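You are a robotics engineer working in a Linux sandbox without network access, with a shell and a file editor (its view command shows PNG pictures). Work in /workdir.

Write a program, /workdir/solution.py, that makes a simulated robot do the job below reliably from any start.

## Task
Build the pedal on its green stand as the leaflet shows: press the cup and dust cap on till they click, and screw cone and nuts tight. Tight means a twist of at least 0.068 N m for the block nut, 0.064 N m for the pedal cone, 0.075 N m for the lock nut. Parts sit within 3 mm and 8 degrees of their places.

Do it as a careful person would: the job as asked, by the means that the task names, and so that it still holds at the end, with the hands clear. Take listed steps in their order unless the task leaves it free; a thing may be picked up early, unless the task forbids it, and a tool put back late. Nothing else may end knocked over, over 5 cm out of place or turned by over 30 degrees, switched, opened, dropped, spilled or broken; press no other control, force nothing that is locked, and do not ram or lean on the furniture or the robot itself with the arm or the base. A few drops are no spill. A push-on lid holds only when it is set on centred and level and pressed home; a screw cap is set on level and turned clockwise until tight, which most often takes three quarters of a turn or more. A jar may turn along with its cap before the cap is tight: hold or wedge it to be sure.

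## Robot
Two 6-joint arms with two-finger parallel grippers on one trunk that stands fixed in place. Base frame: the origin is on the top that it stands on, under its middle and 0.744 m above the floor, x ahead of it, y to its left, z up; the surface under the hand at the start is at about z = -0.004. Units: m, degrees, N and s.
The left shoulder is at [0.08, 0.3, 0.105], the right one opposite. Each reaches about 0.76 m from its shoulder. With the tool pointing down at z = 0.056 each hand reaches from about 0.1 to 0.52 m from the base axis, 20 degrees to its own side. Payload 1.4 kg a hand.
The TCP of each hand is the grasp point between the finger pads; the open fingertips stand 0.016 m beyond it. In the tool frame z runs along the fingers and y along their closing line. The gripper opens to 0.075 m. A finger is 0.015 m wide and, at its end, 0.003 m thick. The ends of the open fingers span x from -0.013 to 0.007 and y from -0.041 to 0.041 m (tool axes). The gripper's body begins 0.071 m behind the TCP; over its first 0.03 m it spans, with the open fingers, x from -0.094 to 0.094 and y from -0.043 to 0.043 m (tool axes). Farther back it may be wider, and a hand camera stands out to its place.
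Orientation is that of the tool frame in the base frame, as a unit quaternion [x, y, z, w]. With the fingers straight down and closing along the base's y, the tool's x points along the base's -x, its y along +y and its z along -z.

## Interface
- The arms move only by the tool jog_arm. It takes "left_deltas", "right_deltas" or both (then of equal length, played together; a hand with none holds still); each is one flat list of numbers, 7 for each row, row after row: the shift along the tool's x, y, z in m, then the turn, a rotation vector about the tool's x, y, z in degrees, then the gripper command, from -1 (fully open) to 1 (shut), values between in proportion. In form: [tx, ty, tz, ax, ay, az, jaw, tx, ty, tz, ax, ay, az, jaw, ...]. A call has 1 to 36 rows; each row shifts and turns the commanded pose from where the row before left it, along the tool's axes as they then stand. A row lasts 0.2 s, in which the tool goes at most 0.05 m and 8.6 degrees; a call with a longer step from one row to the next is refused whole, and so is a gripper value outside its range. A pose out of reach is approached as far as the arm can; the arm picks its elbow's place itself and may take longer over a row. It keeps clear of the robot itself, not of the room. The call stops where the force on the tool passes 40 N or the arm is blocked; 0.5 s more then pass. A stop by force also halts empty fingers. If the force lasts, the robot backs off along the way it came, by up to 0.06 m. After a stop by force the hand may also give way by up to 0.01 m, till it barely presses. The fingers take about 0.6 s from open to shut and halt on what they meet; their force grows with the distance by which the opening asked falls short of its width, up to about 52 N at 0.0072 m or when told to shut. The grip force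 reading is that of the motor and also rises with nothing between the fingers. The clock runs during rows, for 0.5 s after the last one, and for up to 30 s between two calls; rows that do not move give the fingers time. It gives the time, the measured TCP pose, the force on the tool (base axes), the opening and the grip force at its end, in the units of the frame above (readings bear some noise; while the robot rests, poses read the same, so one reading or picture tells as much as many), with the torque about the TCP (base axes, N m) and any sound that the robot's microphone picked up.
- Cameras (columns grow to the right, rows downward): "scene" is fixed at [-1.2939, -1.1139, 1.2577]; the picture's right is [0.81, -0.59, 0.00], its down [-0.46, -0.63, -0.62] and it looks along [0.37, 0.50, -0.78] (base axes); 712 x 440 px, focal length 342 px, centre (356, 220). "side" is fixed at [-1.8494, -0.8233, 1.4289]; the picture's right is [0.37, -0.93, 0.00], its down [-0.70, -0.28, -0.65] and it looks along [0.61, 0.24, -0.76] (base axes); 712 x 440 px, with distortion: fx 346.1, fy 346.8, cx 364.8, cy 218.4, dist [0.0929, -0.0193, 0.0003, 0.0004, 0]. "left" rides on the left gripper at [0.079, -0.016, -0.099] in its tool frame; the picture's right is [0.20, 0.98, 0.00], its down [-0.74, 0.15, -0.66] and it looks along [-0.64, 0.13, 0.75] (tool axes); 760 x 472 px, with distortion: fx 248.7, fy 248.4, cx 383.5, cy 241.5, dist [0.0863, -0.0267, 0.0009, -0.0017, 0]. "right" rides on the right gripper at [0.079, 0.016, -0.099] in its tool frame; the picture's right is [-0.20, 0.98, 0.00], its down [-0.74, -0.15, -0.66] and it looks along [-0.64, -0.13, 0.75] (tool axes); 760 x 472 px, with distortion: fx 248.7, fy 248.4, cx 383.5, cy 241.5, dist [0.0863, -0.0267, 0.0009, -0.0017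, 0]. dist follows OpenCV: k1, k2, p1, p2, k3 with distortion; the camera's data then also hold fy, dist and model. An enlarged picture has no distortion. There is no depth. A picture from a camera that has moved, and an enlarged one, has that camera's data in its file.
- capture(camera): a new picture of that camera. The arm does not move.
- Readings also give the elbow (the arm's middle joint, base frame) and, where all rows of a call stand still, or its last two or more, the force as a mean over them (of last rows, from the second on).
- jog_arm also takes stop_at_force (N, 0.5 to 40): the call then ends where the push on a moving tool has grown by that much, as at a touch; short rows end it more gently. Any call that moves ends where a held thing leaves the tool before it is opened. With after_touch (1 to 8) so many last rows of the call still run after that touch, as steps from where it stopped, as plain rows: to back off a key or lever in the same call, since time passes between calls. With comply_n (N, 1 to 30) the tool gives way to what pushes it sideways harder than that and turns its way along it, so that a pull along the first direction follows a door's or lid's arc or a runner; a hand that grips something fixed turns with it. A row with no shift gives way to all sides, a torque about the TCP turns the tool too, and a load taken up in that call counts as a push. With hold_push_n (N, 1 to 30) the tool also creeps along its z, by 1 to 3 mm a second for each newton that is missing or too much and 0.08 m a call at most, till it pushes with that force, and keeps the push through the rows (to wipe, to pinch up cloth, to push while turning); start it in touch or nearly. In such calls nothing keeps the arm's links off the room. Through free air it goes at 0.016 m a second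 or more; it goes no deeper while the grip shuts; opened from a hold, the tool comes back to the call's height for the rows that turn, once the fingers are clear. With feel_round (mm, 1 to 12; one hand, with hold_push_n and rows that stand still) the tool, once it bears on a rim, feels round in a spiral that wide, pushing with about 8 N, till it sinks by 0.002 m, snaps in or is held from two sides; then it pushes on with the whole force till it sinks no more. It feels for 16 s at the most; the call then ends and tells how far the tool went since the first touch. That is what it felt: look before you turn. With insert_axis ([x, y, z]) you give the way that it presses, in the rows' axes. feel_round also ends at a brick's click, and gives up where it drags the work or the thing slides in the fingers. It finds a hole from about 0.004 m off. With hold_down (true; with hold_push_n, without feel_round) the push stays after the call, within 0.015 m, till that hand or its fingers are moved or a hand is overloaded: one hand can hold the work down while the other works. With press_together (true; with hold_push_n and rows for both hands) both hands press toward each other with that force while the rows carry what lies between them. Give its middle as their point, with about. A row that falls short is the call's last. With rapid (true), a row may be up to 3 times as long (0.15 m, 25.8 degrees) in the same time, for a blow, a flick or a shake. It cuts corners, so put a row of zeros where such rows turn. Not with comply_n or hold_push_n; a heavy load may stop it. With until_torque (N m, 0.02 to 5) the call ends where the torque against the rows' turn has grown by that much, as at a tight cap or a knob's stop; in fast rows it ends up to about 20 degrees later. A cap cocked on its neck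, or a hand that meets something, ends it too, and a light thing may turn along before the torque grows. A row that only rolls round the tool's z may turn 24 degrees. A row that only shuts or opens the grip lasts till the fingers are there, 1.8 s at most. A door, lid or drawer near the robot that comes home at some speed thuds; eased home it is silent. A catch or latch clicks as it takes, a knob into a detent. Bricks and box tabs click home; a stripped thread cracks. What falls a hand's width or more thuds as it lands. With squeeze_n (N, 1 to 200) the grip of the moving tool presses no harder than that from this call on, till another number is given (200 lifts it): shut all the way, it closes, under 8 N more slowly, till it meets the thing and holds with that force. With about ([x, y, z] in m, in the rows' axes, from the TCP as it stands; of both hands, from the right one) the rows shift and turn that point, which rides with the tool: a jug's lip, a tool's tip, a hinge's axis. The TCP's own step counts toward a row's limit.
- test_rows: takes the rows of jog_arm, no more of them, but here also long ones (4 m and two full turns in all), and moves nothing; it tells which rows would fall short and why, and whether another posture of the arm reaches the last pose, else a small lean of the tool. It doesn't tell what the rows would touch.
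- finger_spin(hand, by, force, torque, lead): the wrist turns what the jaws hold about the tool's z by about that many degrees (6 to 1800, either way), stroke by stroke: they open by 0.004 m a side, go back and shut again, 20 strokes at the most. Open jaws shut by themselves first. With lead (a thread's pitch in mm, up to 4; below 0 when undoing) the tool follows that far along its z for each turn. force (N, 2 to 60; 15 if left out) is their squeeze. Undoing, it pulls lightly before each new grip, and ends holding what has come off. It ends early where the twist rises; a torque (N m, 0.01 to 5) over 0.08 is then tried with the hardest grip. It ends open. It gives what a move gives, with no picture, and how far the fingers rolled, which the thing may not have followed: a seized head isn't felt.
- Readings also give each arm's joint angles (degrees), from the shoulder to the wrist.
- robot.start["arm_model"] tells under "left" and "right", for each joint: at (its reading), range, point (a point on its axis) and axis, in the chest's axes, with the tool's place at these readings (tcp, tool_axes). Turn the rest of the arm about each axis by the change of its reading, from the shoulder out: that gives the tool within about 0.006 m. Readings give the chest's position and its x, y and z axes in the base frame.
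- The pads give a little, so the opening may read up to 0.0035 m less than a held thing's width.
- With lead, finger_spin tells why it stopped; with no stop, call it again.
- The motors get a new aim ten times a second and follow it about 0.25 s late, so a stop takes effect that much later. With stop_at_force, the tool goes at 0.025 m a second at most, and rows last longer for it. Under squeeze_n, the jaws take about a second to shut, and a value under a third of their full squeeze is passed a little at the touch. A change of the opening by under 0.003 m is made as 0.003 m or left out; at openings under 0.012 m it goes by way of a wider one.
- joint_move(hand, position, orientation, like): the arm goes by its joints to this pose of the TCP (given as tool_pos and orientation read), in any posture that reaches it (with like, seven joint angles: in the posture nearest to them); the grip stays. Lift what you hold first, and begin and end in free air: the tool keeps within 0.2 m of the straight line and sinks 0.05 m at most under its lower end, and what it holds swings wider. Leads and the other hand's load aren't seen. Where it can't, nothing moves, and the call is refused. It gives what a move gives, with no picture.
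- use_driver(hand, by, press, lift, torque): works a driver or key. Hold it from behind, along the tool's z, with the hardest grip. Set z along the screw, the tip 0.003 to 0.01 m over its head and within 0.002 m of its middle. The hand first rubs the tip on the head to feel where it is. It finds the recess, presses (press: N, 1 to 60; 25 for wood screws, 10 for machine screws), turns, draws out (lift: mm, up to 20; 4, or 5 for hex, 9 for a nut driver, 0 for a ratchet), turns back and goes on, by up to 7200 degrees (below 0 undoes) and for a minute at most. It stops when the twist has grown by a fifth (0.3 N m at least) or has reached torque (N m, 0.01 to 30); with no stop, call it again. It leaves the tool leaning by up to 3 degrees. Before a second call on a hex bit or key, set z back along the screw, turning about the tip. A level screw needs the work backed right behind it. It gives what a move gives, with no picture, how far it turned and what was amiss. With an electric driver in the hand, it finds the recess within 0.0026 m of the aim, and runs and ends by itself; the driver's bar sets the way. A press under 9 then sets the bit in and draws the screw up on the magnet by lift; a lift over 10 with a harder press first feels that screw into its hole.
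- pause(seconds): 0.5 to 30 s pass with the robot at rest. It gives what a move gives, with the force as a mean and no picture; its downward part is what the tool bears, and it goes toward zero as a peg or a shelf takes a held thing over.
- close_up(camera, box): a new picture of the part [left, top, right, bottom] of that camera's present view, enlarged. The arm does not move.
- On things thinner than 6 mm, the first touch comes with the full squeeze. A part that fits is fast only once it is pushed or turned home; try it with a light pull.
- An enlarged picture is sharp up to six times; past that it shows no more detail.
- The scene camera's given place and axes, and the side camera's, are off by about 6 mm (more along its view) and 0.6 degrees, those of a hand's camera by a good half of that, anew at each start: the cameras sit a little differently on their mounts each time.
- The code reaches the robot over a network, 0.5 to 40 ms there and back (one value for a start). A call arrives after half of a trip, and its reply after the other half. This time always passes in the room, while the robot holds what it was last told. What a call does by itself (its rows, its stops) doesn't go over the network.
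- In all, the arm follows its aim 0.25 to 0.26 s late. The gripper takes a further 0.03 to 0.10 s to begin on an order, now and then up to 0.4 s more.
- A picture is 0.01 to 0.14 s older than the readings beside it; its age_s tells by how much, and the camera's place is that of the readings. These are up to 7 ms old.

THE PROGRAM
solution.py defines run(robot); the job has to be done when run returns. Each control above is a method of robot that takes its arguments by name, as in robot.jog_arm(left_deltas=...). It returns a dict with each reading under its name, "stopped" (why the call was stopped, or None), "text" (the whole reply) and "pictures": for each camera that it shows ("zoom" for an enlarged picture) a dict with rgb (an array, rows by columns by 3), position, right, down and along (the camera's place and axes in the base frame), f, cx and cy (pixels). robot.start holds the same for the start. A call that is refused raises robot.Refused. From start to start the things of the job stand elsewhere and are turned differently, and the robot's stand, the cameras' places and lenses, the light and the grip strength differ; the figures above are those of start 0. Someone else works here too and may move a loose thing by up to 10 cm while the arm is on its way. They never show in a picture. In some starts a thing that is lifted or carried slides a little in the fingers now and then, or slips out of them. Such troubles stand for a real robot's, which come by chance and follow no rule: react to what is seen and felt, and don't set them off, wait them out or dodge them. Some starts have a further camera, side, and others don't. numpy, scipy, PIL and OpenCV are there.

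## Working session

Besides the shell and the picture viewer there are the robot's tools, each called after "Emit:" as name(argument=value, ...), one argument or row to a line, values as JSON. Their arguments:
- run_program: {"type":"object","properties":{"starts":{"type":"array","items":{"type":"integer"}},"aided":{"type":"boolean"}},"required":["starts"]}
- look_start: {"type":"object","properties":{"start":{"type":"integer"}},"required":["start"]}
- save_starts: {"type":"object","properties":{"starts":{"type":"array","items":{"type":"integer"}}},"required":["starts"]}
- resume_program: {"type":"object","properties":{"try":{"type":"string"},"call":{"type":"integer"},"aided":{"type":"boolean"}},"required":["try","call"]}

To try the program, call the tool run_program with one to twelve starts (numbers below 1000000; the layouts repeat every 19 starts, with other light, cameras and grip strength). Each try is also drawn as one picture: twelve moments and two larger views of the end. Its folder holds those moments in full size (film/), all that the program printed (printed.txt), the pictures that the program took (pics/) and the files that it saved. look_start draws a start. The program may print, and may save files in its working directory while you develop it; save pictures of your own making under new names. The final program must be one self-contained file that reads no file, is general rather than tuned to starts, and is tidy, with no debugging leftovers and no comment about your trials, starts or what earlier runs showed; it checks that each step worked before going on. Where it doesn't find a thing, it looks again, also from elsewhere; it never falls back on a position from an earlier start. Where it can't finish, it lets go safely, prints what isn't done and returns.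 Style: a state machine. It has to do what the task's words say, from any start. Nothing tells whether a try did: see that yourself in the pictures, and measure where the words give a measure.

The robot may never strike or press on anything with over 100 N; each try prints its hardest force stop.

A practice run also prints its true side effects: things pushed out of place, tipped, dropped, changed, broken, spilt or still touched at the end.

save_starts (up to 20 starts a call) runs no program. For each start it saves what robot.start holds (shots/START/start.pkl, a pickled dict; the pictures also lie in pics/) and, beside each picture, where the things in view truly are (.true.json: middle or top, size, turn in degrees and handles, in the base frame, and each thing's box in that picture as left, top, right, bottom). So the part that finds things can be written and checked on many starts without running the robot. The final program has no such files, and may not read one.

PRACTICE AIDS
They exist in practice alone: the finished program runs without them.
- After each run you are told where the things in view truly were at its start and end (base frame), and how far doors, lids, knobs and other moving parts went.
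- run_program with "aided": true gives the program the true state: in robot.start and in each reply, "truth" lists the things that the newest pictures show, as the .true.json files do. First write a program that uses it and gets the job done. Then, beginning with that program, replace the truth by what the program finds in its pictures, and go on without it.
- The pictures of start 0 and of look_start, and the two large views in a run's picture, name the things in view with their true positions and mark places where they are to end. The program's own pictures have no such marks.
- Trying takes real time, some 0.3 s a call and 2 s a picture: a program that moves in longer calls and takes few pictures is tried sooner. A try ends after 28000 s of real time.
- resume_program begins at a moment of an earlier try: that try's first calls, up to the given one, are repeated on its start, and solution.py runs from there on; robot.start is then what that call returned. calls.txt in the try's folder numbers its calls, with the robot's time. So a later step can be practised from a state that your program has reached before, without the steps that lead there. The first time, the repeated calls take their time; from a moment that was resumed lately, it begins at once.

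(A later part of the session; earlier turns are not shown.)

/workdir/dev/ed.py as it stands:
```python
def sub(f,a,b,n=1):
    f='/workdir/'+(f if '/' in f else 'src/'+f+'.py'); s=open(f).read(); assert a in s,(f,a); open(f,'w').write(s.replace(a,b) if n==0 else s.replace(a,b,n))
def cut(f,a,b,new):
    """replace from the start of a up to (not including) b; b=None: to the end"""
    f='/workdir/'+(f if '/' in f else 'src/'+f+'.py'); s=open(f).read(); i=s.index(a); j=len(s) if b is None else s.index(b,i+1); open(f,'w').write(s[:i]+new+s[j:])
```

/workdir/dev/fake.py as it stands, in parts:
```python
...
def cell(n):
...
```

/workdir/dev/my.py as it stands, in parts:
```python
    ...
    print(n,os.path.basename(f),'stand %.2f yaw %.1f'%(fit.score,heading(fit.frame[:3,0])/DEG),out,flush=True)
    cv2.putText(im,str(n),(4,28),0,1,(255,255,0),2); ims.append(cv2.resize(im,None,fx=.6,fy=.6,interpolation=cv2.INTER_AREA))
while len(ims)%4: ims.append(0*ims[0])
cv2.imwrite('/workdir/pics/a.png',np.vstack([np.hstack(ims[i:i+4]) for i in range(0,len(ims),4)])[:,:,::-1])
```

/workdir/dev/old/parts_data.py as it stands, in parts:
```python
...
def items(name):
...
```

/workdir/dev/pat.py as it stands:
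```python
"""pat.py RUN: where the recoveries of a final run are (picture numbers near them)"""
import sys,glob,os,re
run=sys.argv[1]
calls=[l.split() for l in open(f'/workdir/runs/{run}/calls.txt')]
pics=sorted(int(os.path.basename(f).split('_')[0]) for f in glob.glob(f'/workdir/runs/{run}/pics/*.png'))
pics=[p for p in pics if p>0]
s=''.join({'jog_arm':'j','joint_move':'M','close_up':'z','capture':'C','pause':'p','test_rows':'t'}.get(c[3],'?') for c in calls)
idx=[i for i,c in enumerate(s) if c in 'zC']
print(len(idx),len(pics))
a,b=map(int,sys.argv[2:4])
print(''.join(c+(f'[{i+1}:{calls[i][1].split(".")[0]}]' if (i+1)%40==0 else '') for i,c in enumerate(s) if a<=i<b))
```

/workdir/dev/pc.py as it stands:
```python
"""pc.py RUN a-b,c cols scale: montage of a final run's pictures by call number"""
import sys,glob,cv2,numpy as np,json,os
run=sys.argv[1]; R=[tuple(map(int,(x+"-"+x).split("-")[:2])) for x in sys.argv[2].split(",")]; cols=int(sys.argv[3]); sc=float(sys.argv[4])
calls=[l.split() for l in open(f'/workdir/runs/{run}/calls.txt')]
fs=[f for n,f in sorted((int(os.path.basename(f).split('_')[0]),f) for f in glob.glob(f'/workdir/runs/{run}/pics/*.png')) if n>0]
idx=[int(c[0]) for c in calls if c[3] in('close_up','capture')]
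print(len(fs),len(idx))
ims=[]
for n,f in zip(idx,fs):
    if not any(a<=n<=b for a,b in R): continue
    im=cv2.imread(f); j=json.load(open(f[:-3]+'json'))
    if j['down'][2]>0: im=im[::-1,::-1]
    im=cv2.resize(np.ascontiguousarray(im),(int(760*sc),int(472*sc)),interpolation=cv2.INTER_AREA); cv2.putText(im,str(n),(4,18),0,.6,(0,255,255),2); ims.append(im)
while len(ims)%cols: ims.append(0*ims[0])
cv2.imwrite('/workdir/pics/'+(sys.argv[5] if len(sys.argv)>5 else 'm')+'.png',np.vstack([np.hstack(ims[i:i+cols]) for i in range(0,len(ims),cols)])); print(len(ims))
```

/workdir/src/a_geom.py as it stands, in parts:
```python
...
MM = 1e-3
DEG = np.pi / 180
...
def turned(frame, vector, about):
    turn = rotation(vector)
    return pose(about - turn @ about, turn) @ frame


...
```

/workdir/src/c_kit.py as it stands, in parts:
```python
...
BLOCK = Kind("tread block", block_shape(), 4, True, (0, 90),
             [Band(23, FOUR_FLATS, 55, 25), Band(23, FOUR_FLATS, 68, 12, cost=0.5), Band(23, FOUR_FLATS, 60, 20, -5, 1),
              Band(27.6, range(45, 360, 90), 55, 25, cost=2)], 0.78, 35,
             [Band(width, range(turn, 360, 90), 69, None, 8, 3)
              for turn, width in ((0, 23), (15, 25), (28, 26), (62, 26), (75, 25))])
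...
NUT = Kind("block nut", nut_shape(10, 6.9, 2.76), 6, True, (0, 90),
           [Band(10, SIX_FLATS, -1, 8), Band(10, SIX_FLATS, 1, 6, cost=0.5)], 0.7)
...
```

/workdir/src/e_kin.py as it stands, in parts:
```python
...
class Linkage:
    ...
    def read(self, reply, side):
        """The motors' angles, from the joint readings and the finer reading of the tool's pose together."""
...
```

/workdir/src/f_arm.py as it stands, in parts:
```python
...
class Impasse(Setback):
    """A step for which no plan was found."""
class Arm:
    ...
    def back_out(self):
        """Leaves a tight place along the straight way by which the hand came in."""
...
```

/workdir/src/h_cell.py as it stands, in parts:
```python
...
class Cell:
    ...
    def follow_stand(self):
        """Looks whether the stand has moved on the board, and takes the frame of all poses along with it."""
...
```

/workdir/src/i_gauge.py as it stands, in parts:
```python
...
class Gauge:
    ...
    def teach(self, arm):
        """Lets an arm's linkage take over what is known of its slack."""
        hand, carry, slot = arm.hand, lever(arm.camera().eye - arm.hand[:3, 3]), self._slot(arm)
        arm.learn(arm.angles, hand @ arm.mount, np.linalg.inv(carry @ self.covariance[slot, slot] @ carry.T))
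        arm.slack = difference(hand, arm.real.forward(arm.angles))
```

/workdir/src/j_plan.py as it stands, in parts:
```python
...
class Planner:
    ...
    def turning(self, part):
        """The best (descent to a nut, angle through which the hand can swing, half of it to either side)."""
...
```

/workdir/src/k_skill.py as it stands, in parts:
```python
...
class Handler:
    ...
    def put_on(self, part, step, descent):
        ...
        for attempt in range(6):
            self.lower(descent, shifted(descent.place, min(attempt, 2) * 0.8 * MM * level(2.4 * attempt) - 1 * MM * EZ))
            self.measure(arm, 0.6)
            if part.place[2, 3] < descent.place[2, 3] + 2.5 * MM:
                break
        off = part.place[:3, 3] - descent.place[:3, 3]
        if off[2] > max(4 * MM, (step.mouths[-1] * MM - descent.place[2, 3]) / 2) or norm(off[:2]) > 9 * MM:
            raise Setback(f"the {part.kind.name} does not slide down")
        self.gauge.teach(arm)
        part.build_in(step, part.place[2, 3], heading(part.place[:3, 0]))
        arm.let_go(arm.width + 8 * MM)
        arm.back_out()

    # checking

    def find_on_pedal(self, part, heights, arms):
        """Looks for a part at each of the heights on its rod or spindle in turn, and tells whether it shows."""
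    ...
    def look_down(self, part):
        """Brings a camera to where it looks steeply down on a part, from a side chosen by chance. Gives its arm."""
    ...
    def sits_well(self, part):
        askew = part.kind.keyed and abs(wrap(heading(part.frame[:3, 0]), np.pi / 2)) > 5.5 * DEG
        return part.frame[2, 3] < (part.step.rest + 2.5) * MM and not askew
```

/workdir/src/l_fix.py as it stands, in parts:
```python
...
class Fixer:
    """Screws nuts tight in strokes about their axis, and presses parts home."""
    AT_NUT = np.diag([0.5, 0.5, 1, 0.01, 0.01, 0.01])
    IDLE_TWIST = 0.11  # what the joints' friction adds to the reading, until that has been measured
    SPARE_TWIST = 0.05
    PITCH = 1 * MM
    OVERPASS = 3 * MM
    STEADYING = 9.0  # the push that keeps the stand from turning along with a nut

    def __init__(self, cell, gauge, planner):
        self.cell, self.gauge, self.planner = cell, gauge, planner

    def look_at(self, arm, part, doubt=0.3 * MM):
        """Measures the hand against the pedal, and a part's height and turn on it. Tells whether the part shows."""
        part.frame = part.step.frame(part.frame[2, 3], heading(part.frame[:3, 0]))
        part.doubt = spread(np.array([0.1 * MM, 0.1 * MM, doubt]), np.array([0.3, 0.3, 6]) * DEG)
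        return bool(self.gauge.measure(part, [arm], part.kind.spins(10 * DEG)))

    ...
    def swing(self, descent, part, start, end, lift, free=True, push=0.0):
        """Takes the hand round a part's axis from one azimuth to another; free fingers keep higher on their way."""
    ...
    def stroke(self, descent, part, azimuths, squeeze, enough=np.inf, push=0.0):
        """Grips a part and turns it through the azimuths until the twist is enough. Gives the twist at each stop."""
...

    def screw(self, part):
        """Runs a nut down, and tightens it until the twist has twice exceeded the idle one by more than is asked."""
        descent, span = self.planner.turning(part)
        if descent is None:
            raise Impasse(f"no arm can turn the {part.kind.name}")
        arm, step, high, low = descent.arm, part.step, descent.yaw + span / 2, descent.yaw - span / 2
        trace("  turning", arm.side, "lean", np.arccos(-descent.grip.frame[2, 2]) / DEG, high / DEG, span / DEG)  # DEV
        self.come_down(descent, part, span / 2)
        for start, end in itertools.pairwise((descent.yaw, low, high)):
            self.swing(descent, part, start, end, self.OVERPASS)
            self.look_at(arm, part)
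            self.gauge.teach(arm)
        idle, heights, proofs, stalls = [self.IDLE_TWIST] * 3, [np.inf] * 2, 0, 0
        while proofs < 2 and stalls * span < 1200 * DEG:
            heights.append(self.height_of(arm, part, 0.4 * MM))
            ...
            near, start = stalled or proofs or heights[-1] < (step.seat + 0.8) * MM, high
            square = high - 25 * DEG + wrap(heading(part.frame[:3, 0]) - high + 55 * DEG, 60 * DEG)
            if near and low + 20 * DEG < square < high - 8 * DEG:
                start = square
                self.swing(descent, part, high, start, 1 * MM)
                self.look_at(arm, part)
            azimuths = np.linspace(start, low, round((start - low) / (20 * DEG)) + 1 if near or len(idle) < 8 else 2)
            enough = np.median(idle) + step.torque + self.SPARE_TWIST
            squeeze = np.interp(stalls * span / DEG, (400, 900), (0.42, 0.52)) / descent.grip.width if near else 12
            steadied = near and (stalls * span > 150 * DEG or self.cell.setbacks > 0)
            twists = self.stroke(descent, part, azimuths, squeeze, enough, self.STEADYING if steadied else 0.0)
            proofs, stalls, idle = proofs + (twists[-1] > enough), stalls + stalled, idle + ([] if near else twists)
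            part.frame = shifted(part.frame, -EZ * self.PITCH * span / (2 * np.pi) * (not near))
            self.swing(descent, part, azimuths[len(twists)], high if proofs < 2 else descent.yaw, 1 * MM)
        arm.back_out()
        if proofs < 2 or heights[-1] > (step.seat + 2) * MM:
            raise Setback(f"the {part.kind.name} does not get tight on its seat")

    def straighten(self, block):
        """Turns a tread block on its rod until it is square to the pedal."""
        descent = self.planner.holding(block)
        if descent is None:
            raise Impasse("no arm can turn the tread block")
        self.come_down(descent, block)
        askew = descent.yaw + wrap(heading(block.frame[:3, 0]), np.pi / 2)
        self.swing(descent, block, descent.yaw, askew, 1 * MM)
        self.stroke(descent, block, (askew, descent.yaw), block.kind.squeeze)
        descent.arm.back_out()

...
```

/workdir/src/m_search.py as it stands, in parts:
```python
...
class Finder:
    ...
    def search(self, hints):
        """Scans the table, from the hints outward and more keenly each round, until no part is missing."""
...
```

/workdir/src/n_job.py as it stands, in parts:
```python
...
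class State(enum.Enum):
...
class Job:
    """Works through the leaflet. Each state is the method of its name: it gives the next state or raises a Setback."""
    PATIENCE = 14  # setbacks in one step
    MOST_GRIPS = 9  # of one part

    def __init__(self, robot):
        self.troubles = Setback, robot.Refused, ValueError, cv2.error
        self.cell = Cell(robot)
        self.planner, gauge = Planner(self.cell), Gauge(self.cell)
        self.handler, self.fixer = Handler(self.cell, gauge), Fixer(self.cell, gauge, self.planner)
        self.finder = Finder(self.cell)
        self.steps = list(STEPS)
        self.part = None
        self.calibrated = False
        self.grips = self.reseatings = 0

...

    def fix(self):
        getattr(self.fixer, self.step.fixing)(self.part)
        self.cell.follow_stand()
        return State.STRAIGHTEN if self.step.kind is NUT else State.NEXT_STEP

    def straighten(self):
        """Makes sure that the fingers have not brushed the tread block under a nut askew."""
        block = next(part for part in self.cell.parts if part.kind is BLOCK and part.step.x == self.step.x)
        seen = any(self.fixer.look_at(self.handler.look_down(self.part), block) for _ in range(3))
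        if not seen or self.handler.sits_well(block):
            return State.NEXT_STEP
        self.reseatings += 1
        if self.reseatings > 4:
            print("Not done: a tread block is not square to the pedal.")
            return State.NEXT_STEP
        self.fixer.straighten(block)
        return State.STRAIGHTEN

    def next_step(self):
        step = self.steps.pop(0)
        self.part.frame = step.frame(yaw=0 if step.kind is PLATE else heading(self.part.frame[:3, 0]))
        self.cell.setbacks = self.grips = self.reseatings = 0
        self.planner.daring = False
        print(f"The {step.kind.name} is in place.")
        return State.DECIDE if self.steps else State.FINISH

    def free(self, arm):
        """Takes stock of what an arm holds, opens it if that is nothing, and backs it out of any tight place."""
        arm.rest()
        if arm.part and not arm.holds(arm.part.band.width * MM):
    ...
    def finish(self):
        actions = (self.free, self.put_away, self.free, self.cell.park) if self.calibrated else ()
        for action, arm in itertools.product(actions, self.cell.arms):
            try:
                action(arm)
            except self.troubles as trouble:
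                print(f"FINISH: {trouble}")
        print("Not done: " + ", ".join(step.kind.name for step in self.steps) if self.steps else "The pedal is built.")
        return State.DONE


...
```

View /workdir/pics/a.png

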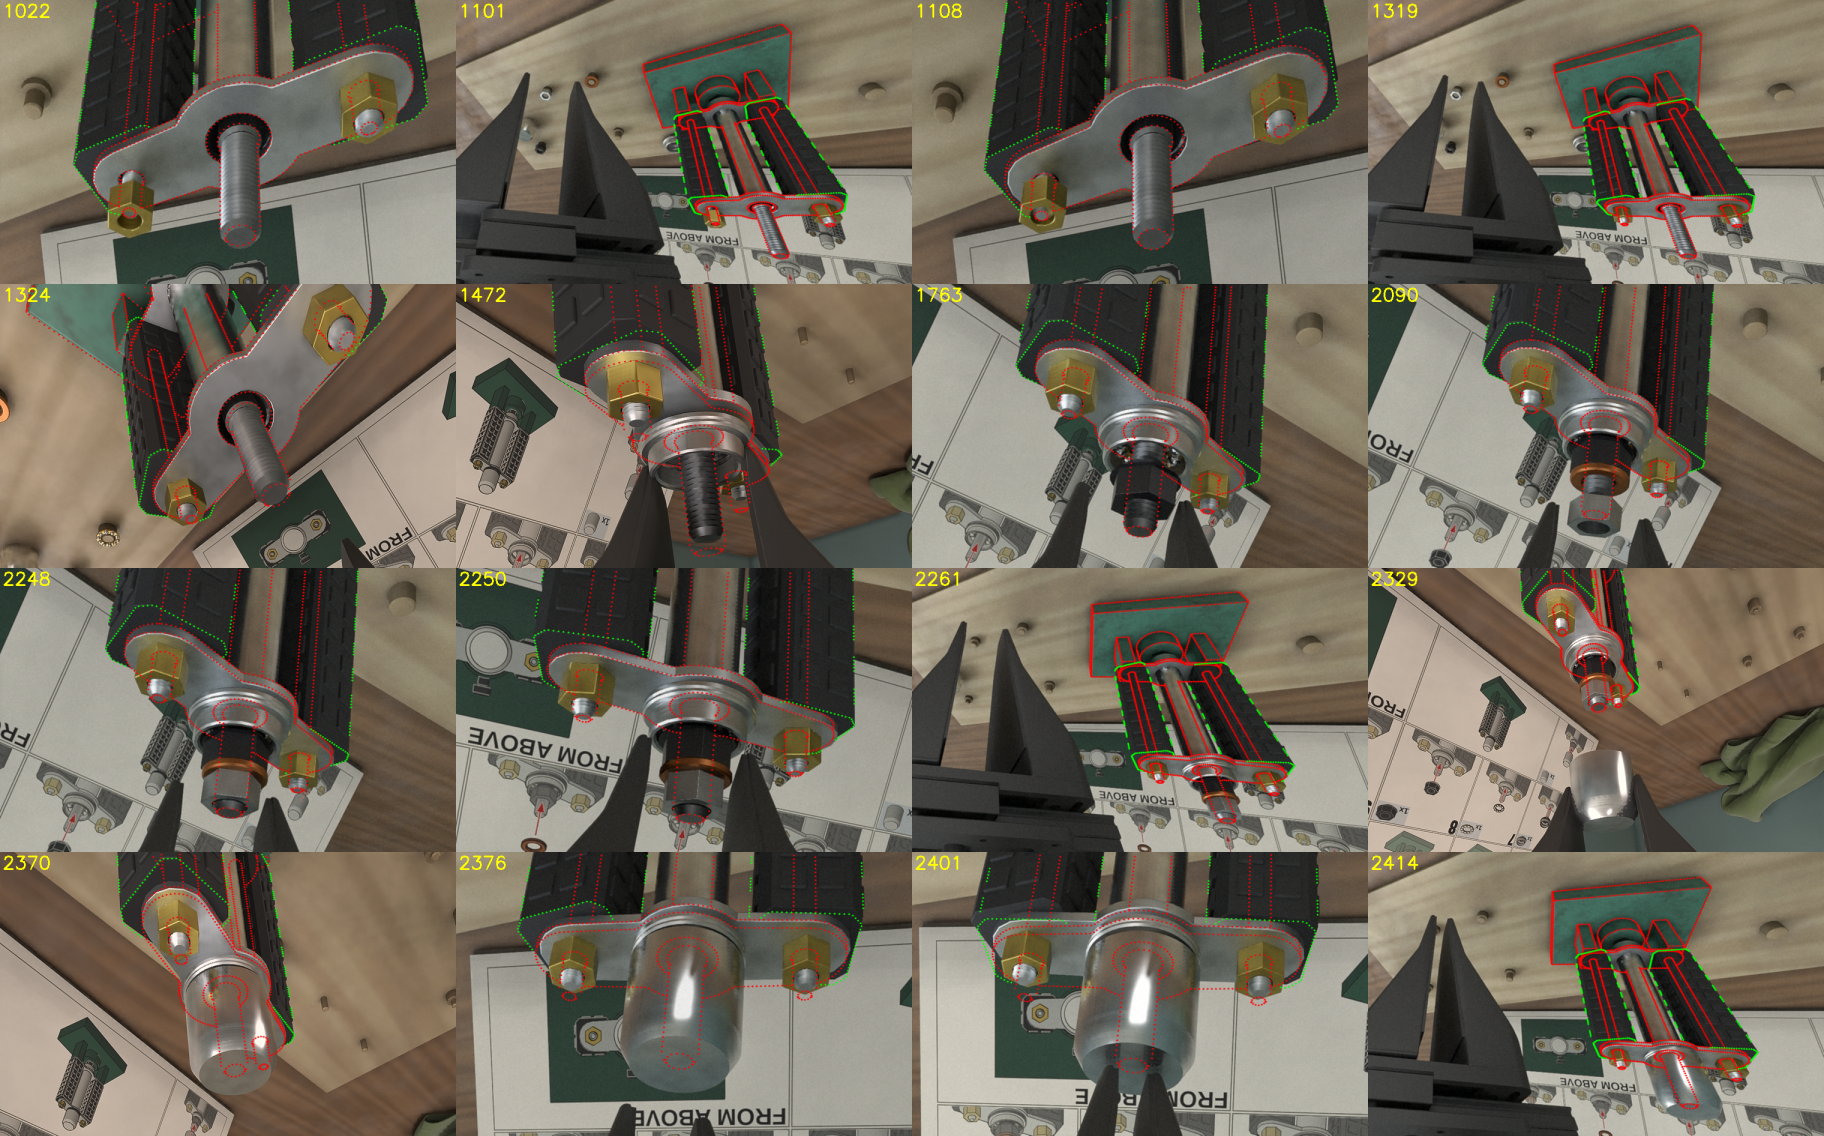

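```bash
cd /workdir/dev; C=$(awk '$4=="close_up" && $1>=1036 && $1<=1395 {printf "%s,",$1}' ../runs/046_start265/calls.txt | sed 's/,$//'); sed -i 's/fx=.6,fy=.6/fx=.36,fy=.36/; s/len(ims)%4/len(ims)%7/; s/ims\[i:i+4\]) for i in range(0,len(ims),4)/ims[i:i+7]) for i in range(0,len(ims),7)/' my.py; PYTHONPATH=.:$PYTHONPATH python3 my.py 046_start265 $C 1460 2362; cd ..; python3 dev/pc.py 046_start265 1325-1390 5 0.5 b; python3 dev/pat.py 046_start265 1320 1400
```

```text
1036 1096_zoom.png stand 0.52 yaw -1.7 ['4.4 (0.73/59)', '1.0 (0.73/75)']
1037 1097_zoom.png stand 0.52 yaw -1.8 ['4.5 (0.72/57)', '1.1 (0.70/72)']
1039 1100_zoom.png stand 0.52 yaw -1.8 ['4.4 (0.72/57)', '1.3 (0.71/71)']
1052 1113_zoom.png stand 0.53 yaw -1.7 ['4.3 (0.72/57)', '1.2 (0.72/71)']
1059 1120_zoom.png stand 0.52 yaw -1.9 ['4.2 (0.73/57)', '1.4 (0.69/71)']
1067 1128_zoom.png stand 0.52 yaw -1.7 ['4.3 (0.71/56)', '1.2 (0.71/70)']
1073 1134_zoom.png stand 0.49 yaw -1.7 ['4.6 (0.72/56)', '1.5 (0.73/70)']
1081 1143_zoom.png stand 0.48 yaw -1.4 ['5.0 (0.67/57)', '1.9 (0.73/70)']
1088 1150_zoom.png stand 0.46 yaw -1.4 ['6.9 (0.67/58)', '3.6 (0.71/72)']
1101 1163_zoom.png stand 0.58 yaw -0.6 ['2.6 (0.74/155)', '5.1 (0.65/152)']
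1102 1164_zoom.png stand 0.50 yaw -1.7 ['0.4 (0.77/60)', '4.7 (0.80/70)']
1108 1170_zoom.png stand 0.58 yaw -0.9 ['-1.8 (0.66/68)', '3.5 (0.82/99)']
1114 1176_zoom.png stand 0.57 yaw -0.9 ['-2.2 (0.67/68)', '3.6 (0.82/95)']
1119 1181_zoom.png stand 0.57 yaw -1.3 ['-1.8 (0.64/64)', '3.7 (0.84/85)']
1122 1184_zoom.png stand 0.63 yaw -0.5 ['-1.5 (0.82/83)', '3.1 (0.76/79)']
1124 1186_zoom.png stand 0.48 yaw -0.9 ['5.9 (0.68/60)', '6.9 (0.71/75)']
1125 1187_zoom.png stand 0.49 yaw -1.0 ['5.7 (0.69/59)', '6.9 (0.73/77)']
1137 1200_zoom.png stand 0.49 yaw -0.7 ['5.5 (0.69/58)', '6.4 (0.70/77)']
1145 1208_zoom.png stand 0.49 yaw -0.6 ['5.6 (0.69/58)', '6.5 (0.70/77)']
1153 1216_zoom.png stand 0.50 yaw -1.1 ['6.1 (0.69/57)', '8.2 (0.78/77)']
1159 1222_zoom.png stand 0.49 yaw -0.1 ['6.3 (0.67/58)', '6.6 (0.65/76)']
1165 1228_zoom.png stand 0.50 yaw -1.0 ['6.2 (0.70/57)', '8.4 (0.75/76)']
1172 1235_zoom.png stand 0.50 yaw -1.0 ['6.7 (0.69/57)', '9.5 (0.79/76)']
1180 1244_zoom.png stand 0.46 yaw -0.4 ['6.6 (0.68/55)', '12.7 (0.66/76)']
1182 1246_zoom.png stand 0.47 yaw 0.1 ['-3.0 (0.71/64)', '10.8 (0.70/83)']
1192 1256_zoom.png stand 0.48 yaw -0.3 ['6.6 (0.67/57)', '12.2 (0.69/75)']
1194 1258_zoom.png stand 0.46 yaw 0.3 ['-3.4 (0.72/65)', '10.8 (0.69/84)']
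1204 1268_zoom.png stand 0.48 yaw -0.1 ['6.6 (0.67/59)', '12.2 (0.74/75)']
1206 1270_zoom.png stand 0.47 yaw -0.9 ['-2.0 (0.72/61)', '14.7 (0.79/78)']
1216 1280_zoom.png stand 0.48 yaw 0.2 ['6.3 (0.65/59)', '11.9 (0.65/75)']
1218 1282_zoom.png stand 0.46 yaw 0.3 ['-3.5 (0.74/63)', '11.6 (0.70/81)']
1228 1292_zoom.png stand 0.49 yaw 0.8 ['6.3 (0.60/65)', '11.7 (0.66/66)']
1230 1294_zoom.png stand 0.44 yaw -0.0 ['-2.4 (0.64/68)', '15.1 (0.65/76)']
1238 1303_zoom.png stand 0.48 yaw -0.5 ['6.8 (0.67/58)', '13.2 (0.74/75)']
1240 1305_zoom.png stand 0.46 yaw -0.1 ['-2.9 (0.70/69)', '12.2 (0.68/83)']
1250 1315_zoom.png stand 0.48 yaw -0.7 ['7.0 (0.69/57)', '17.8 (0.65/68)']
1252 1317_zoom.png stand 0.46 yaw -0.5 ['-3.1 (0.65/70)', '15.6 (0.63/84)']
1262 1327_zoom.png stand 0.49 yaw -0.5 ['6.9 (0.66/58)', '17.3 (0.69/68)']
1264 1329_zoom.png stand 0.45 yaw -1.3 ['-1.8 (0.74/63)', '17.1 (0.71/78)']
1274 1339_zoom.png stand 0.48 yaw -0.2 ['6.8 (0.62/61)', '15.7 (0.63/76)']
1276 1341_zoom.png stand 0.46 yaw -1.8 ['-0.7 (0.71/68)', '17.1 (0.71/76)']
1286 1351_zoom.png stand 0.47 yaw -1.0 ['7.4 (0.66/56)', '20.0 (0.68/68)']
1288 1353_zoom.png stand 0.47 yaw -1.8 ['-0.6 (0.66/67)', '19.8 (0.65/74)']
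1299 1365_zoom.png stand 0.48 yaw -1.2 ['7.4 (0.66/56)', '20.3 (0.72/68)']
1301 1367_zoom.png stand 0.47 yaw -1.6 ['1.3 (0.58/64)', '20.7 (0.57/70)']
1319 1385_zoom.png stand 0.57 yaw -0.7 ['2.7 (0.73/141)', '15.8 (0.65/151)']
1324 1390_zoom.png stand 0.48 yaw -0.6 ['-2.6 (0.86/38)', '19.0 (0.85/93)']
1330 1396_zoom.png stand 0.32 yaw 6.1 ['-45.0 (0.00/1)', '22.4 (0.29/67)']
1334 1400_zoom.png stand 0.59 yaw -0.3 ['-1.8 (0.81/98)', '19.6 (0.76/86)']
1339 1405_zoom.png stand 0.60 yaw -0.4 ['-1.9 (0.78/108)', '17.8 (0.83/67)']
1352 1419_zoom.png stand 0.56 yaw -13.5 ['-1.5 (0.84/84)', '18.2 (0.87/144)']
1358 1425_zoom.png stand 0.55 yaw -12.9 ['-2.1 (0.69/90)', '18.7 (0.81/80)']
1361 1428_zoom.png stand 0.55 yaw -12.5 ['-2.1 (0.72/95)', '18.9 (0.76/79)']
1366 1433_zoom.png stand 0.53 yaw -12.9 ['-1.2 (0.73/100)', '17.8 (0.83/73)']
1379 1446_zoom.png stand 0.55 yaw -14.8 ['-1.3 (0.81/86)', '16.9 (0.81/167)']
1382 1449_zoom.png stand 0.98 yaw -15.6 ['-45.0 (0.00/1)', '-45.0 (0.00/1)']
1388 1455_zoom.png stand 0.16 yaw 1.1 ['-45.0 (0.00/1)', '-45.0 (0.00/1)']
594 594
10
594 594
jtjztjjtjzjjjztjjjzjjjjjjjjtjtjztjjtjzjj[1360:1938]ztjjjzjjjjjjjjtjtjztjzjtjjjztjjjjjjjzjjj[1400:1994]
```

View /workdir/pics/b.png

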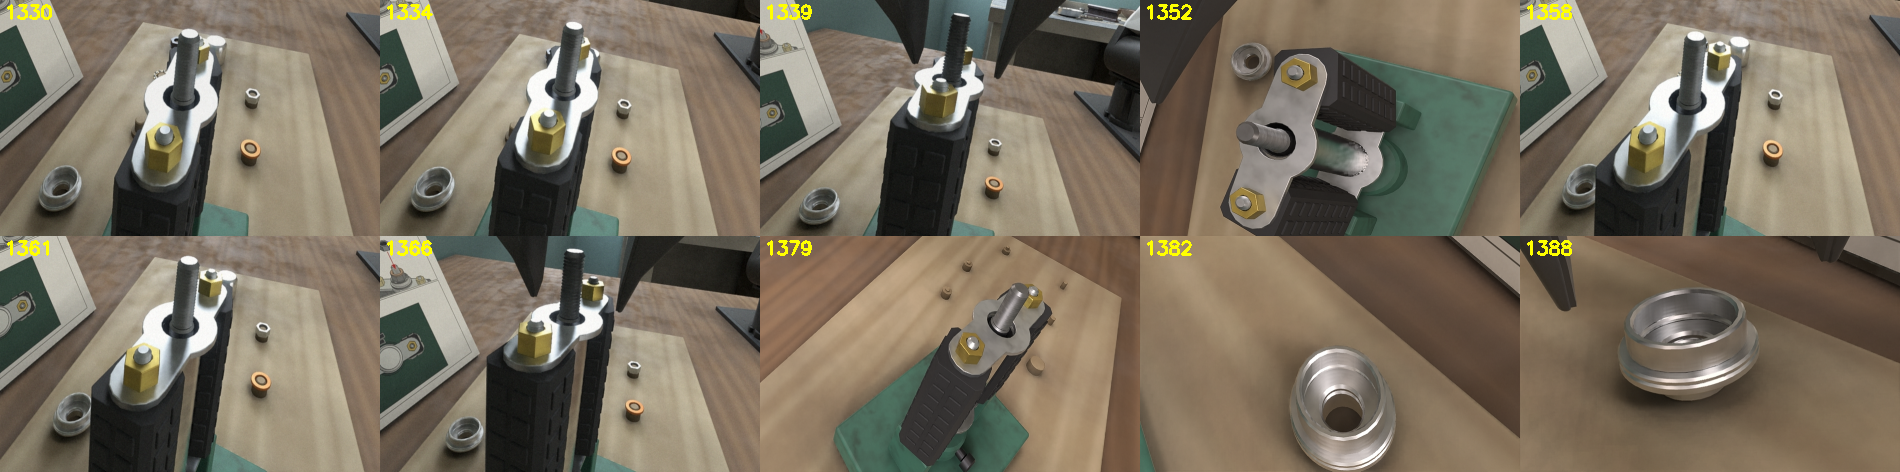

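```bash
cd /workdir; cat > dev/t3.py <<'E'
import re,glob
for f in sorted(glob.glob('/workdir/runs/0[34]*/log.txt')):
    L=open(f).read().split('\n'); out=[]; st=kind=None; last=None
    for l in L:
        m=re.search(r'== (\w+) (.*)',l)
        if m:
            if last is not None and (st=='STRAIGHTEN' or st=='CHECK' and kind.startswith('tread')): out.append('%s %.1f'%(st[0],(last+45)%90-45))
            st,kind=m.groups(); last=None
        m=re.search(r'^  at .* yaw (\S+)',l)
        if m: last=float(m.group(1))
    if any(o[0]=='S' for o in out): print(f.split('/')[3],out)
E
python3 dev/t3.py
```

```text
042_start242 ['S 13.0', 'S 2.1']
044_start248 ['C -0.1', 'C -0.5', 'S -0.6', 'S 0.6']
044_start249 ['C -0.8', 'C 0.1', 'S -0.1', 'S 0.1']
044_start250 ['C 1.4', 'C -0.1', 'S 0.0', 'S 0.2']
044_start251 ['C 0.4', 'C 0.9', 'S 1.1', 'S 1.6']
044_start252 ['C -0.1', 'C 0.7', 'S -1.2', 'S 1.0']
044_start253 ['C 0.0', 'C 0.3', 'S 0.1', 'S 0.0']
044_start254 ['C -0.2', 'C 0.2', 'S -1.8', 'S 0.5']
044_start257 ['C -0.2', 'C 0.3', 'S -1.4', 'S 0.0']
044_start258 ['C -0.8', 'C -0.7', 'S -2.4', 'S -0.6']
044_start261 ['C -0.7', 'C -0.2', 'S 0.1', 'S 0.5']
```

```bash
cd /workdir/dev; cat > e47.py <<'E'
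from ed import *
sub('l_fix','''    def screw(self, part):
        """Runs a nut down, and tightens it until the twist has twice exceeded the idle one by more than is asked."""
        descent, span = self.planner.turning(part)
        if descent is None:
            raise Impasse(f"no arm can turn the {part.kind.name}")
        arm, step, high, low = descent.arm, part.step, descent.yaw + span / 2, descent.yaw - span / 2
''','''    def straddle(self, part):
        """Brings open fingers to a nut and tries their swing. Gives the descent, and the swing's ends as azimuths."""
        descent, span = self.planner.turning(part)
        if descent is None:
            raise Impasse(f"no arm can turn the {part.kind.name}")
        arm, high, low = descent.arm, descent.yaw + span / 2, descent.yaw - span / 2
''')
sub('l_fix','''            self.gauge.teach(arm)
        idle, heights,''','''            self.gauge.teach(arm)
        return descent, high, low

    def screw(self, part):
        """Runs a nut down, and tightens it until the twist has twice exceeded the idle one by more than is asked."""
        descent, high, low = self.straddle(part)
        arm, step, span = descent.arm, part.step, high - low
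        idle, heights,''')
sub('l_fix','''    def straighten(self, block):
''','''    def slacken(self, part):
        """Turns a tight nut back by a third of a turn or more."""
        descent, high, low = self.straddle(part)
        for _ in np.arange(0, 120 * DEG, high - low):
            self.swing(descent, part, high, low, 1 * MM)
            self.look_at(descent.arm, part)
            self.stroke(descent, part, (low, high), self.FIRM_GRIPS[1] / descent.grip.width, push=self.STEADYING)
        self.swing(descent, part, high, descent.yaw, 1 * MM)
        descent.arm.back_out()

    def straighten(self, block):
''')
sub('l_fix','(400, 900), (0.42, 0.52))','(400, 900), self.FIRM_GRIPS)')
sub('l_fix','''    STEADYING = 9.0''','''    FIRM_GRIPS = 0.42, 0.52  # the least and the most squeeze on a nut that is nearly tight, times its width
    STEADYING = 9.0''')
cut('n_job','    def fix(self):','    def next_step(self):','''    def fix(self):
        getattr(self.fixer, self.step.fixing)(self.part)
        self.slackened = False
        self.cell.follow_stand()
        return State.STRAIGHTEN if self.step.kind is NUT else State.NEXT_STEP

    def crooked_block(self, nut):
        """The tread block under a nut, if it shows askew."""
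        block = next(part for part in self.cell.parts if part.kind is BLOCK and part.step.x == nut.step.x)
        seen = any(self.fixer.look_at(self.handler.look_down(nut), block) for _ in range(3))
        return block if seen and not self.handler.sits_well(block) else None

    def straighten(self):
        """Squares any tread block that has crept round while a nut was turned. Two tight nuts would clamp it."""
        nuts = [part for part in self.cell.parts if part.kind is NUT and part.step]
        block = next(filter(None, map(self.crooked_block, nuts)), None)
        self.crooked = block is not None
        if not self.crooked or self.reseatings >= self.MOST_SQUARINGS:
            return State.FIX if self.slackened else State.NEXT_STEP
        self.reseatings += 1
        if len(nuts) > 1:
            self.slackened = True
            self.fixer.slacken(self.part)
            self.cell.follow_stand()
        self.fixer.straighten(block)
        self.cell.follow_stand()
        return State.STRAIGHTEN

''')
sub('n_job','''    MOST_GRIPS = 9  # of one part
''','''    MOST_GRIPS = 9  # of one part
    MOST_SQUARINGS = 4
''')
sub('n_job','self.calibrated = False\n','self.calibrated = self.crooked = self.slackened = False\n')
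sub('n_job','''        print("Not done: " + ", ".join(step.kind.name for step in self.steps) if self.steps else "The pedal is built.")
''','''        left = ["squaring a tread block"] * self.crooked + [step.kind.name for step in self.steps]
        print("Not done: " + ", ".join(left) if left else "The pedal is built.")
''')
E
python3 e47.py; cd ..; grep -B14 -A3 '!! 746 ' runs/028_start45/log.txt | cut -c1-200; grep "turning" runs/028_start45/log.txt | head -1; echo; grep -B16 -A3 '!! 1150 ' runs/031_start192/log.txt | cut -c1-200; echo;  grep -B10 -A3 '!! 2427 ' runs/028_start23/log.txt | cut -c1-200; echo; grep -A30 STRAIGHTEN runs/042_start242/log.txt | cut -c1-200 | head -40
```

```text
  turned 20 0.0095 13.8 0.09
   pedal 229 left 0.70/462 [0.8 0.1 0.8]
   part  229 left 0.76/117 [-0.4 -0.2 -0.3]
  at [-26.02  -0.12 140.63] lean [-0.16 -0.02] yaw -71.3 in hand [-26.02  -0.12 140.63] [-0. -0.  1.]
  shut 160 0.0105 16.2
  turned 20 0.0096 11.3 0.08
   crept [-0.36 -0.31 -0.48]
   crept [-0.37 -0.34 -0.45]
   crept [-0.37 -0.34 -0.45]
   pedal 232 left 0.74/458 [ 0.3 -0.3  0.3]
   part  232 left 0.80/98 [-1.   0.3 -0.6]
  at [-26.     0.04 140.35] lean [-0.15  0.1 ] yaw -71.8 in hand [-26.     0.04 140.35] [-0.  0.  1.]
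  shut 160 0.0106 13.9
  turned 20 0.0097 9.5 0.07
  !! 746 jog_arm {'stopped': 'stopped in row 2 (left hand): the force on the tool passed its limit at 40 N (the readings are from after the stop); the commanded pose is now the measured one'}
   pedal 233 left 0.67/445 [0.1 0.5 0.6]
   part  233 left 0.74/119 [-1.1 -0.1 -0.8]
  at [-26.04  -0.15 139.84] lean [-0.14 -0.05] yaw -72.4 in hand [-26.04  -0.15 139.84] [-0. -0.  1.]
  turning left lean 21.0 159.79198940436837 140.0

   pedal 323 left 0.68/463 [-0.8 -0.3  0.5]
   part  323 left 0.81/80 [-2.  -0.5 -2.4]
  at [-26.    -0.01 138.6 ] lean [-0.15 -0.06] yaw -32.7 in hand [-26.    -0.01 138.6 ] [-0. -0.  1.]
  shut 184 0.0092 24.5
  turned 163 0.0092 24.8 0.07
  turned 141 0.0092 24.4 0.13
  turned 119 0.0092 24.2 0.12
  turned 98 0.0092 24.3 0.08
  turned 76 0.0092 24.4 0.1
  turned 54 0.0092 23.9 0.09
   pedal 324 left 0.66/476 [0.6 0.5 0.7]
   part  324 left 0.82/72 [-1.9 -1.  -2. ]
  at [-25.96  -0.3  138.76] lean [-0.09 -0.25] yaw -34.0 in hand [-25.96  -0.3  138.76] [-0. -0.  1.]
   pedal 325 left 0.68/458 [2.2 0.5 2.4]
   part  325 left 0.80/93 [-0.2 -0.3 -0.4]
  at [-25.98  -0.15 138.7 ] lean [-0.01  0.08] yaw -31.4 in hand [-25.98  -0.15 138.7 ] [-0.  0.  1.]
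  !! 1150 jog_arm {'stopped': 'stopped in row 2 (left hand): the force on the tool passed its limit at 40 N (the readings are from after the stop); the commanded pose is now the measured one'}
[1150 1496s 2611w 247c p326] SETBACK FIX Setback('the left arm was stopped: stopped in row 2 (left hand): the force on the tool passed its limit at 40 N (the readings are from after the stop); the com
[1150 1496s 2611w 247c p326] == RECOVER block nut
  sight 326 left 0.61 [-0.1  3.9 -1.2  0.3  0.6  1.3]

  turned 72 0.0112 23.7 0.09
  turned 51 0.0112 23.7 0.06
   pedal 637 left 0.66/515 [-0.4 -0.  -0.2]
   part  637 left 0.82/195 [0.8 0.1 0.1]
  at [  0.02   0.03 156.29] lean [ 0.03 -0.03] yaw 21.2 in hand [  0.02   0.03 156.29] [ 0. -0.  1.]
  shut 176 0.0143 23.1
  turned 155 0.0143 22.5 0.09
  turned 134 0.0143 22.7 0.11
  turned 114 0.0143 22.3 0.05
  turned 93 0.0143 22.1 0.1
  !! 2427 jog_arm {'stopped': 'stopped in row 4 (left hand): the force on the tool passed its limit at 40 N (the readings are from after the stop); the commanded pose is now the measured one'}
[2427 3243s 7202w 452c p638] SETBACK FIX Setback('the left arm was stopped: stopped in row 4 (left hand): the force on the tool passed its limit at 40 N (the readings are from after the stop); the com
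[2427 3243s 7202w 452c p638] == RECOVER lock nut
[2432 3248s 7213w 452c p638] == DECIDE lock nut

[996 0s 0w 2c p0] == STRAIGHTEN block nut
   pedal 0 left 0.65/580 [-0.4 -1.1 -0.3]
   part  0 left 0.89/129 [ 0.5 -0.4 -3.1]
  at [-25.8   -0.04  55.47] lean [-0.08  0.18] yaw 15.0 in hand [-25.8   -0.04  55.47] [-0.  0.  1.]
   pedal 1 right 0.63/394 [-0.7 -1.8  0.8]
   part  1 right 0.81/60 [-1.6  0.6 -1.1]
  at [-26.     0.05  55.41] lean [0.02 0.32] yaw 14.6 in hand [-26.     0.05  55.41] [0.   0.01 1.  ]
   pedal 2 right 0.62/392 [0.3 2.6 0.5]
   part  2 right 0.82/66 [-1.3  0.6 -0.9]
  at [-26.     0.03  55.39] lean [-0.03  0.39] yaw 14.6 in hand [-26.     0.03  55.39] [-0.    0.01  1.  ]
   pedal 3 right 0.59/397 [ 1.5 -2.1  0.4]
   part  3 right 0.79/57 [0.5 0.2 0.2]
  at [-25.99   0.03  55.16] lean [0.03 0.22] yaw 13.0 in hand [-25.99   0.03  55.16] [0. 0. 1.]
  shut 193 0.0227 31.9 
  turned 180 0.0218 34.0 0.12
    load [-3.2 -6.5 -0.2] [ 0.45  0.51 -0.87  0.58  0.56  0.69] slack [ 0.4   1.19 -0.47 -0.23  0.08 -0.13] enough inf pad [-27.01   2.02 133.22]
[1029 1501s 43w 6c p4] == STRAIGHTEN block nut
   pedal 4 left 0.45/497 [3.5 0.5 0.9]
   part  4 left 0.90/116 [-0.7  1.9 -2. ]
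  at [-25.85   0.29  55.48] lean [0.03 0.44] yaw 2.1 in hand [-25.85   0.29  55.48] [0.   0.01 1.  ]
[1034 1513s 51w 8c p5] == NEXT_STEP block nut
[1034 1513s 51w 8c p5] == FINISH 
[1044 1528s 58w 8c p5] END
```

```bash
cd /workdir; for r in 028_start45 031_start200 033_start216 036_start229 040_start235 044_start253; do echo $r $(grep -h "Step(NUT, -26" runs/$r/solution.py | sed 's/.*screw//') $(grep -h "Step(LOCK_NUT" runs/$r/solution.py | sed 's/.*screw//') $(grep -h "free=False, push\|lift.*free=False" runs/$r/solution.py); done; for r in 031_start200 033_start216 033_start217 041_start245 044_start249; do echo == $r; grep -B5 '!! .*held thing' runs/$r/log.txt | grep -E "  at |shut|turned|!!" | cut -c1-110; done; cat > dev/t4.py <<'E'
import re,glob,numpy as np
# pad height at the end of strokes against the plan
for f in sorted(glob.glob('/workdir/runs/044*/log.txt')):
    out={}; n=0
    for l in open(f):
        m=re.search(r'== (\w+) (.*)',l)
        if m: st,kind=m.groups()
        if l.startswith('  turning'): lean=np.radians(float(l.split()[3])); n+=1
        m=re.search(r'^  at \[(.*?)\]',l)
        if m: z=float(m.group(1).split()[2])
        m=re.search(r'pad \[(.*?)\]',l)
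        if m and kind.startswith('block nut'):
            tip=float(m.group(1).split()[2])-5.4*(np.cos(lean)+np.sin(lean))
            out.setdefault(n,[]).append((tip-max(z-1,139.4),tip,z))
    for n,v in out.items():
        v=np.array(v); fl=v[:,2]<140.4
        print(f.split('/')[3],n,'tip-plan mean %.1f sd %.1f min %.1f max %.1f'%(v[:,0].mean(),v[:,0].std(),v[:,0].min(),v[:,0].max()),'at floor',np.round(np.percentile(v[fl,1],[0,50,100]),1) if fl.any() else '')
E
python3 dev/t4.py
```

```text
028_start45 ", Band(10, SIX_FLATS, -1, None), 139, 0.068), ", Band(12, SIX_FLATS, -1, None), 157.5, 0.075),
031_start200 ", Band(10, SIX_FLATS, -1, None), 139, 0.068), ", Band(12, SIX_FLATS, -1, None), 157.8, 0.075),
033_start216 ", Band(10, SIX_FLATS, -1, None), 139.8, 0.068), ", Band(12, SIX_FLATS, -1, None), 158.2, 0.075), self.swing(descent, part, start, end, lift - 0.5 NOTES.md bak dev pics runs shots solution.py src start0 summ.py MM, free=False)
036_start229 ", Band(10, SIX_FLATS, -1, None), 139.4, 0.068), ", Band(12, SIX_FLATS, -1, None), 158.2, 0.075), self.swing(descent, part, start, end, lift - 0.5 NOTES.md bak dev pics runs shots solution.py src start0 summ.py MM, free=False)
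040_start235 ", Band(10, SIX_FLATS, -1, None), 139.4, 0.068), ", Band(12, SIX_FLATS, -1, None), 158.2, 0.075), self.swing(descent, part, start, end, lift - 0.5 NOTES.md bak dev pics runs shots solution.py src start0 summ.py MM, free=False)
044_start253 ", Band(10, SIX_FLATS, -1, None), 139.4, 0.068), ", Band(12, SIX_FLATS, -1, None), 158.2, 0.075), self.swing(descent, part, start, end, lift - 0.5 NOTES.md bak dev pics runs shots solution.py src start0 summ.py MM, free=False, push=push)
== 031_start200
  at [-26.03  -0.1  138.83] lean [-0.16 -0.02] yaw -66.9 in hand [-26.03  -0.1  138.83] [-0. -0.  1.]
  shut 158 0.0096 12.7
  !! 873 jog_arm {'stopped': 'stopped in row 2 (left hand): the held thing left the tool; the commanded pose i
== 033_start216
  shut 146 0.0093 29.6 
  turned 127 0.009 28.8 0.1
  turned 108 0.0093 30.2 0.19
  turned 90 0.0093 30.3 0.195
  turned 71 0.0099 25.2 0.17
  !! 905 jog_arm {'stopped': 'stopped in row 3 (left hand): the held thing left the tool; the commanded pose i
  turned 135 0.0096 24.8 0.21333333333333335
  turned 115 0.0102 29.4 0.22
  turned 95 0.0102 28.5 0.11
  turned 75 0.0093 23.3 0.21
  turned 55 0.0099 26.2 0.2
  !! 957 jog_arm {'stopped': 'stopped in row 4 (left hand): the held thing left the tool; the commanded pose i
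  shut 135 0.0093 28.8 
  turned 114 0.0102 26.5 0.19
  turned 93 0.0105 27.3 0.14
  turned 72 0.0093 22.1 0.1
  turned 51 0.0099 25.1 0.2
  !! 1040 jog_arm {'stopped': 'stopped in row 4 (left hand): the held thing left the tool; the commanded pose 
  at [ 26.01  -0.01 138.32] lean [0.08 0.14] yaw -61.8 in hand [ 26.01  -0.01 138.32] [0. 0. 1.]
  shut 90 0.009 28.9 
  turned 68 0.0096 23.9 0.155
  !! 1456 jog_arm {'stopped': 'stopped in row 4 (left hand): the held thing left the tool; the commanded pose 
== 033_start217
  at [ 26.    -0.02 137.87] lean [ 0.03 -0.03] yaw -25.1 in hand [ 26.    -0.02 137.87] [ 0. -0.  1.]
  shut 184 0.0091 30.2 
  turned 166 0.0101 26.8 0.21999999999999997
  !! 1518 jog_arm {'stopped': 'stopped in row 4 (left hand): the held thing left the tool; the commanded pose 
== 041_start245
  shut 135 0.009 34.2 
  turned 115 0.009 35.0 0.21
  turned 96 0.0089 35.4 0.165
  !! 1101 jog_arm {'stopped': 'stopped in row 4 (right hand): the held thing left the tool; the commanded pose
== 044_start249
  at [  0.07   0.19 156.04] lean [-0.07  0.09] yaw 60.8 in hand [  0.07   0.19 156.04] [-0.  0.  1.]
  shut 151 0.0111 28.0 
  !! 1919 jog_arm {'stopped': 'stopped in row 5 (left hand): the held thing left the tool; the commanded pose 
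044_start248 1 tip-plan mean -1.2 sd 1.0 min -3.1 max 0.4 at floor [136.3 137.4 139.7]
044_start248 2 tip-plan mean -0.2 sd 1.1 min -2.4 max 1.2 at floor [139.2 139.8 140.6]
044_start249 1 tip-plan mean -0.4 sd 0.5 min -1.1 max 1.0 at floor [138.4 139.  139.9]
044_start249 2 tip-plan mean -0.1 sd 0.5 min -1.0 max 1.4 at floor [138.9 139.2 140.7]
044_start250 1 tip-plan mean 0.1 sd 0.8 min -1.3 max 2.0 at floor [139.  139.8 141.4]
044_start250 2 tip-plan mean 0.4 sd 0.4 min -0.7 max 1.2 at floor [139.2 139.7 140.6]
044_start251 1 tip-plan mean -0.1 sd 1.0 min -1.8 max 1.9 at floor [137.6 139.  141.3]
044_start251 2 tip-plan mean 0.1 sd 0.5 min -0.9 max 0.7 at floor [139.  139.5 140. ]
044_start252 1 tip-plan mean -0.4 sd 0.4 min -1.1 max 0.6 at floor [138.3 138.7 139.8]
044_start252 2 tip-plan mean -0.3 sd 0.3 min -1.0 max 0.3 at floor [138.4 139.1 139.6]
044_start253 1 tip-plan mean 0.6 sd 0.4 min -0.2 max 1.0 at floor 
044_start253 2 tip-plan mean 0.7 sd 0.4 min -0.7 max 1.4 at floor [139.7 140.3 140.6]
044_start253 3 tip-plan mean 0.3 sd 0.6 min -0.9 max 1.6 at floor [138.5 139.8 141. ]
044_start254 1 tip-plan mean -0.7 sd 0.8 min -2.5 max 1.1 at floor [136.9 138.2 140.3]
044_start254 2 tip-plan mean 0.5 sd 0.7 min -1.0 max 1.6 at floor [140.  140.4 141. ]
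044_start255 1 tip-plan mean -0.4 sd 0.7 min -1.5 max 0.8 at floor 
044_start257 1 tip-plan mean 0.0 sd 0.6 min -0.8 max 1.7 at floor [138.9 139.5 141.1]
044_start257 2 tip-plan mean 0.5 sd 0.5 min -0.9 max 2.0 at floor [139.3 140.  141.4]
044_start258 1 tip-plan mean -0.3 sd 0.7 min -1.6 max 1.1 at floor [138.  139.  140.5]
044_start258 2 tip-plan mean 0.6 sd 0.5 min -0.9 max 1.2 at floor [139.2 140.2 140.6]
044_start261 1 tip-plan mean -0.3 sd 0.6 min -1.7 max 0.9 at floor [137.7 139.1 140.3]
044_start261 2 tip-plan mean -0.1 sd 0.6 min -1.6 max 1.5 at floor [138.1 139.6 140.5]
```

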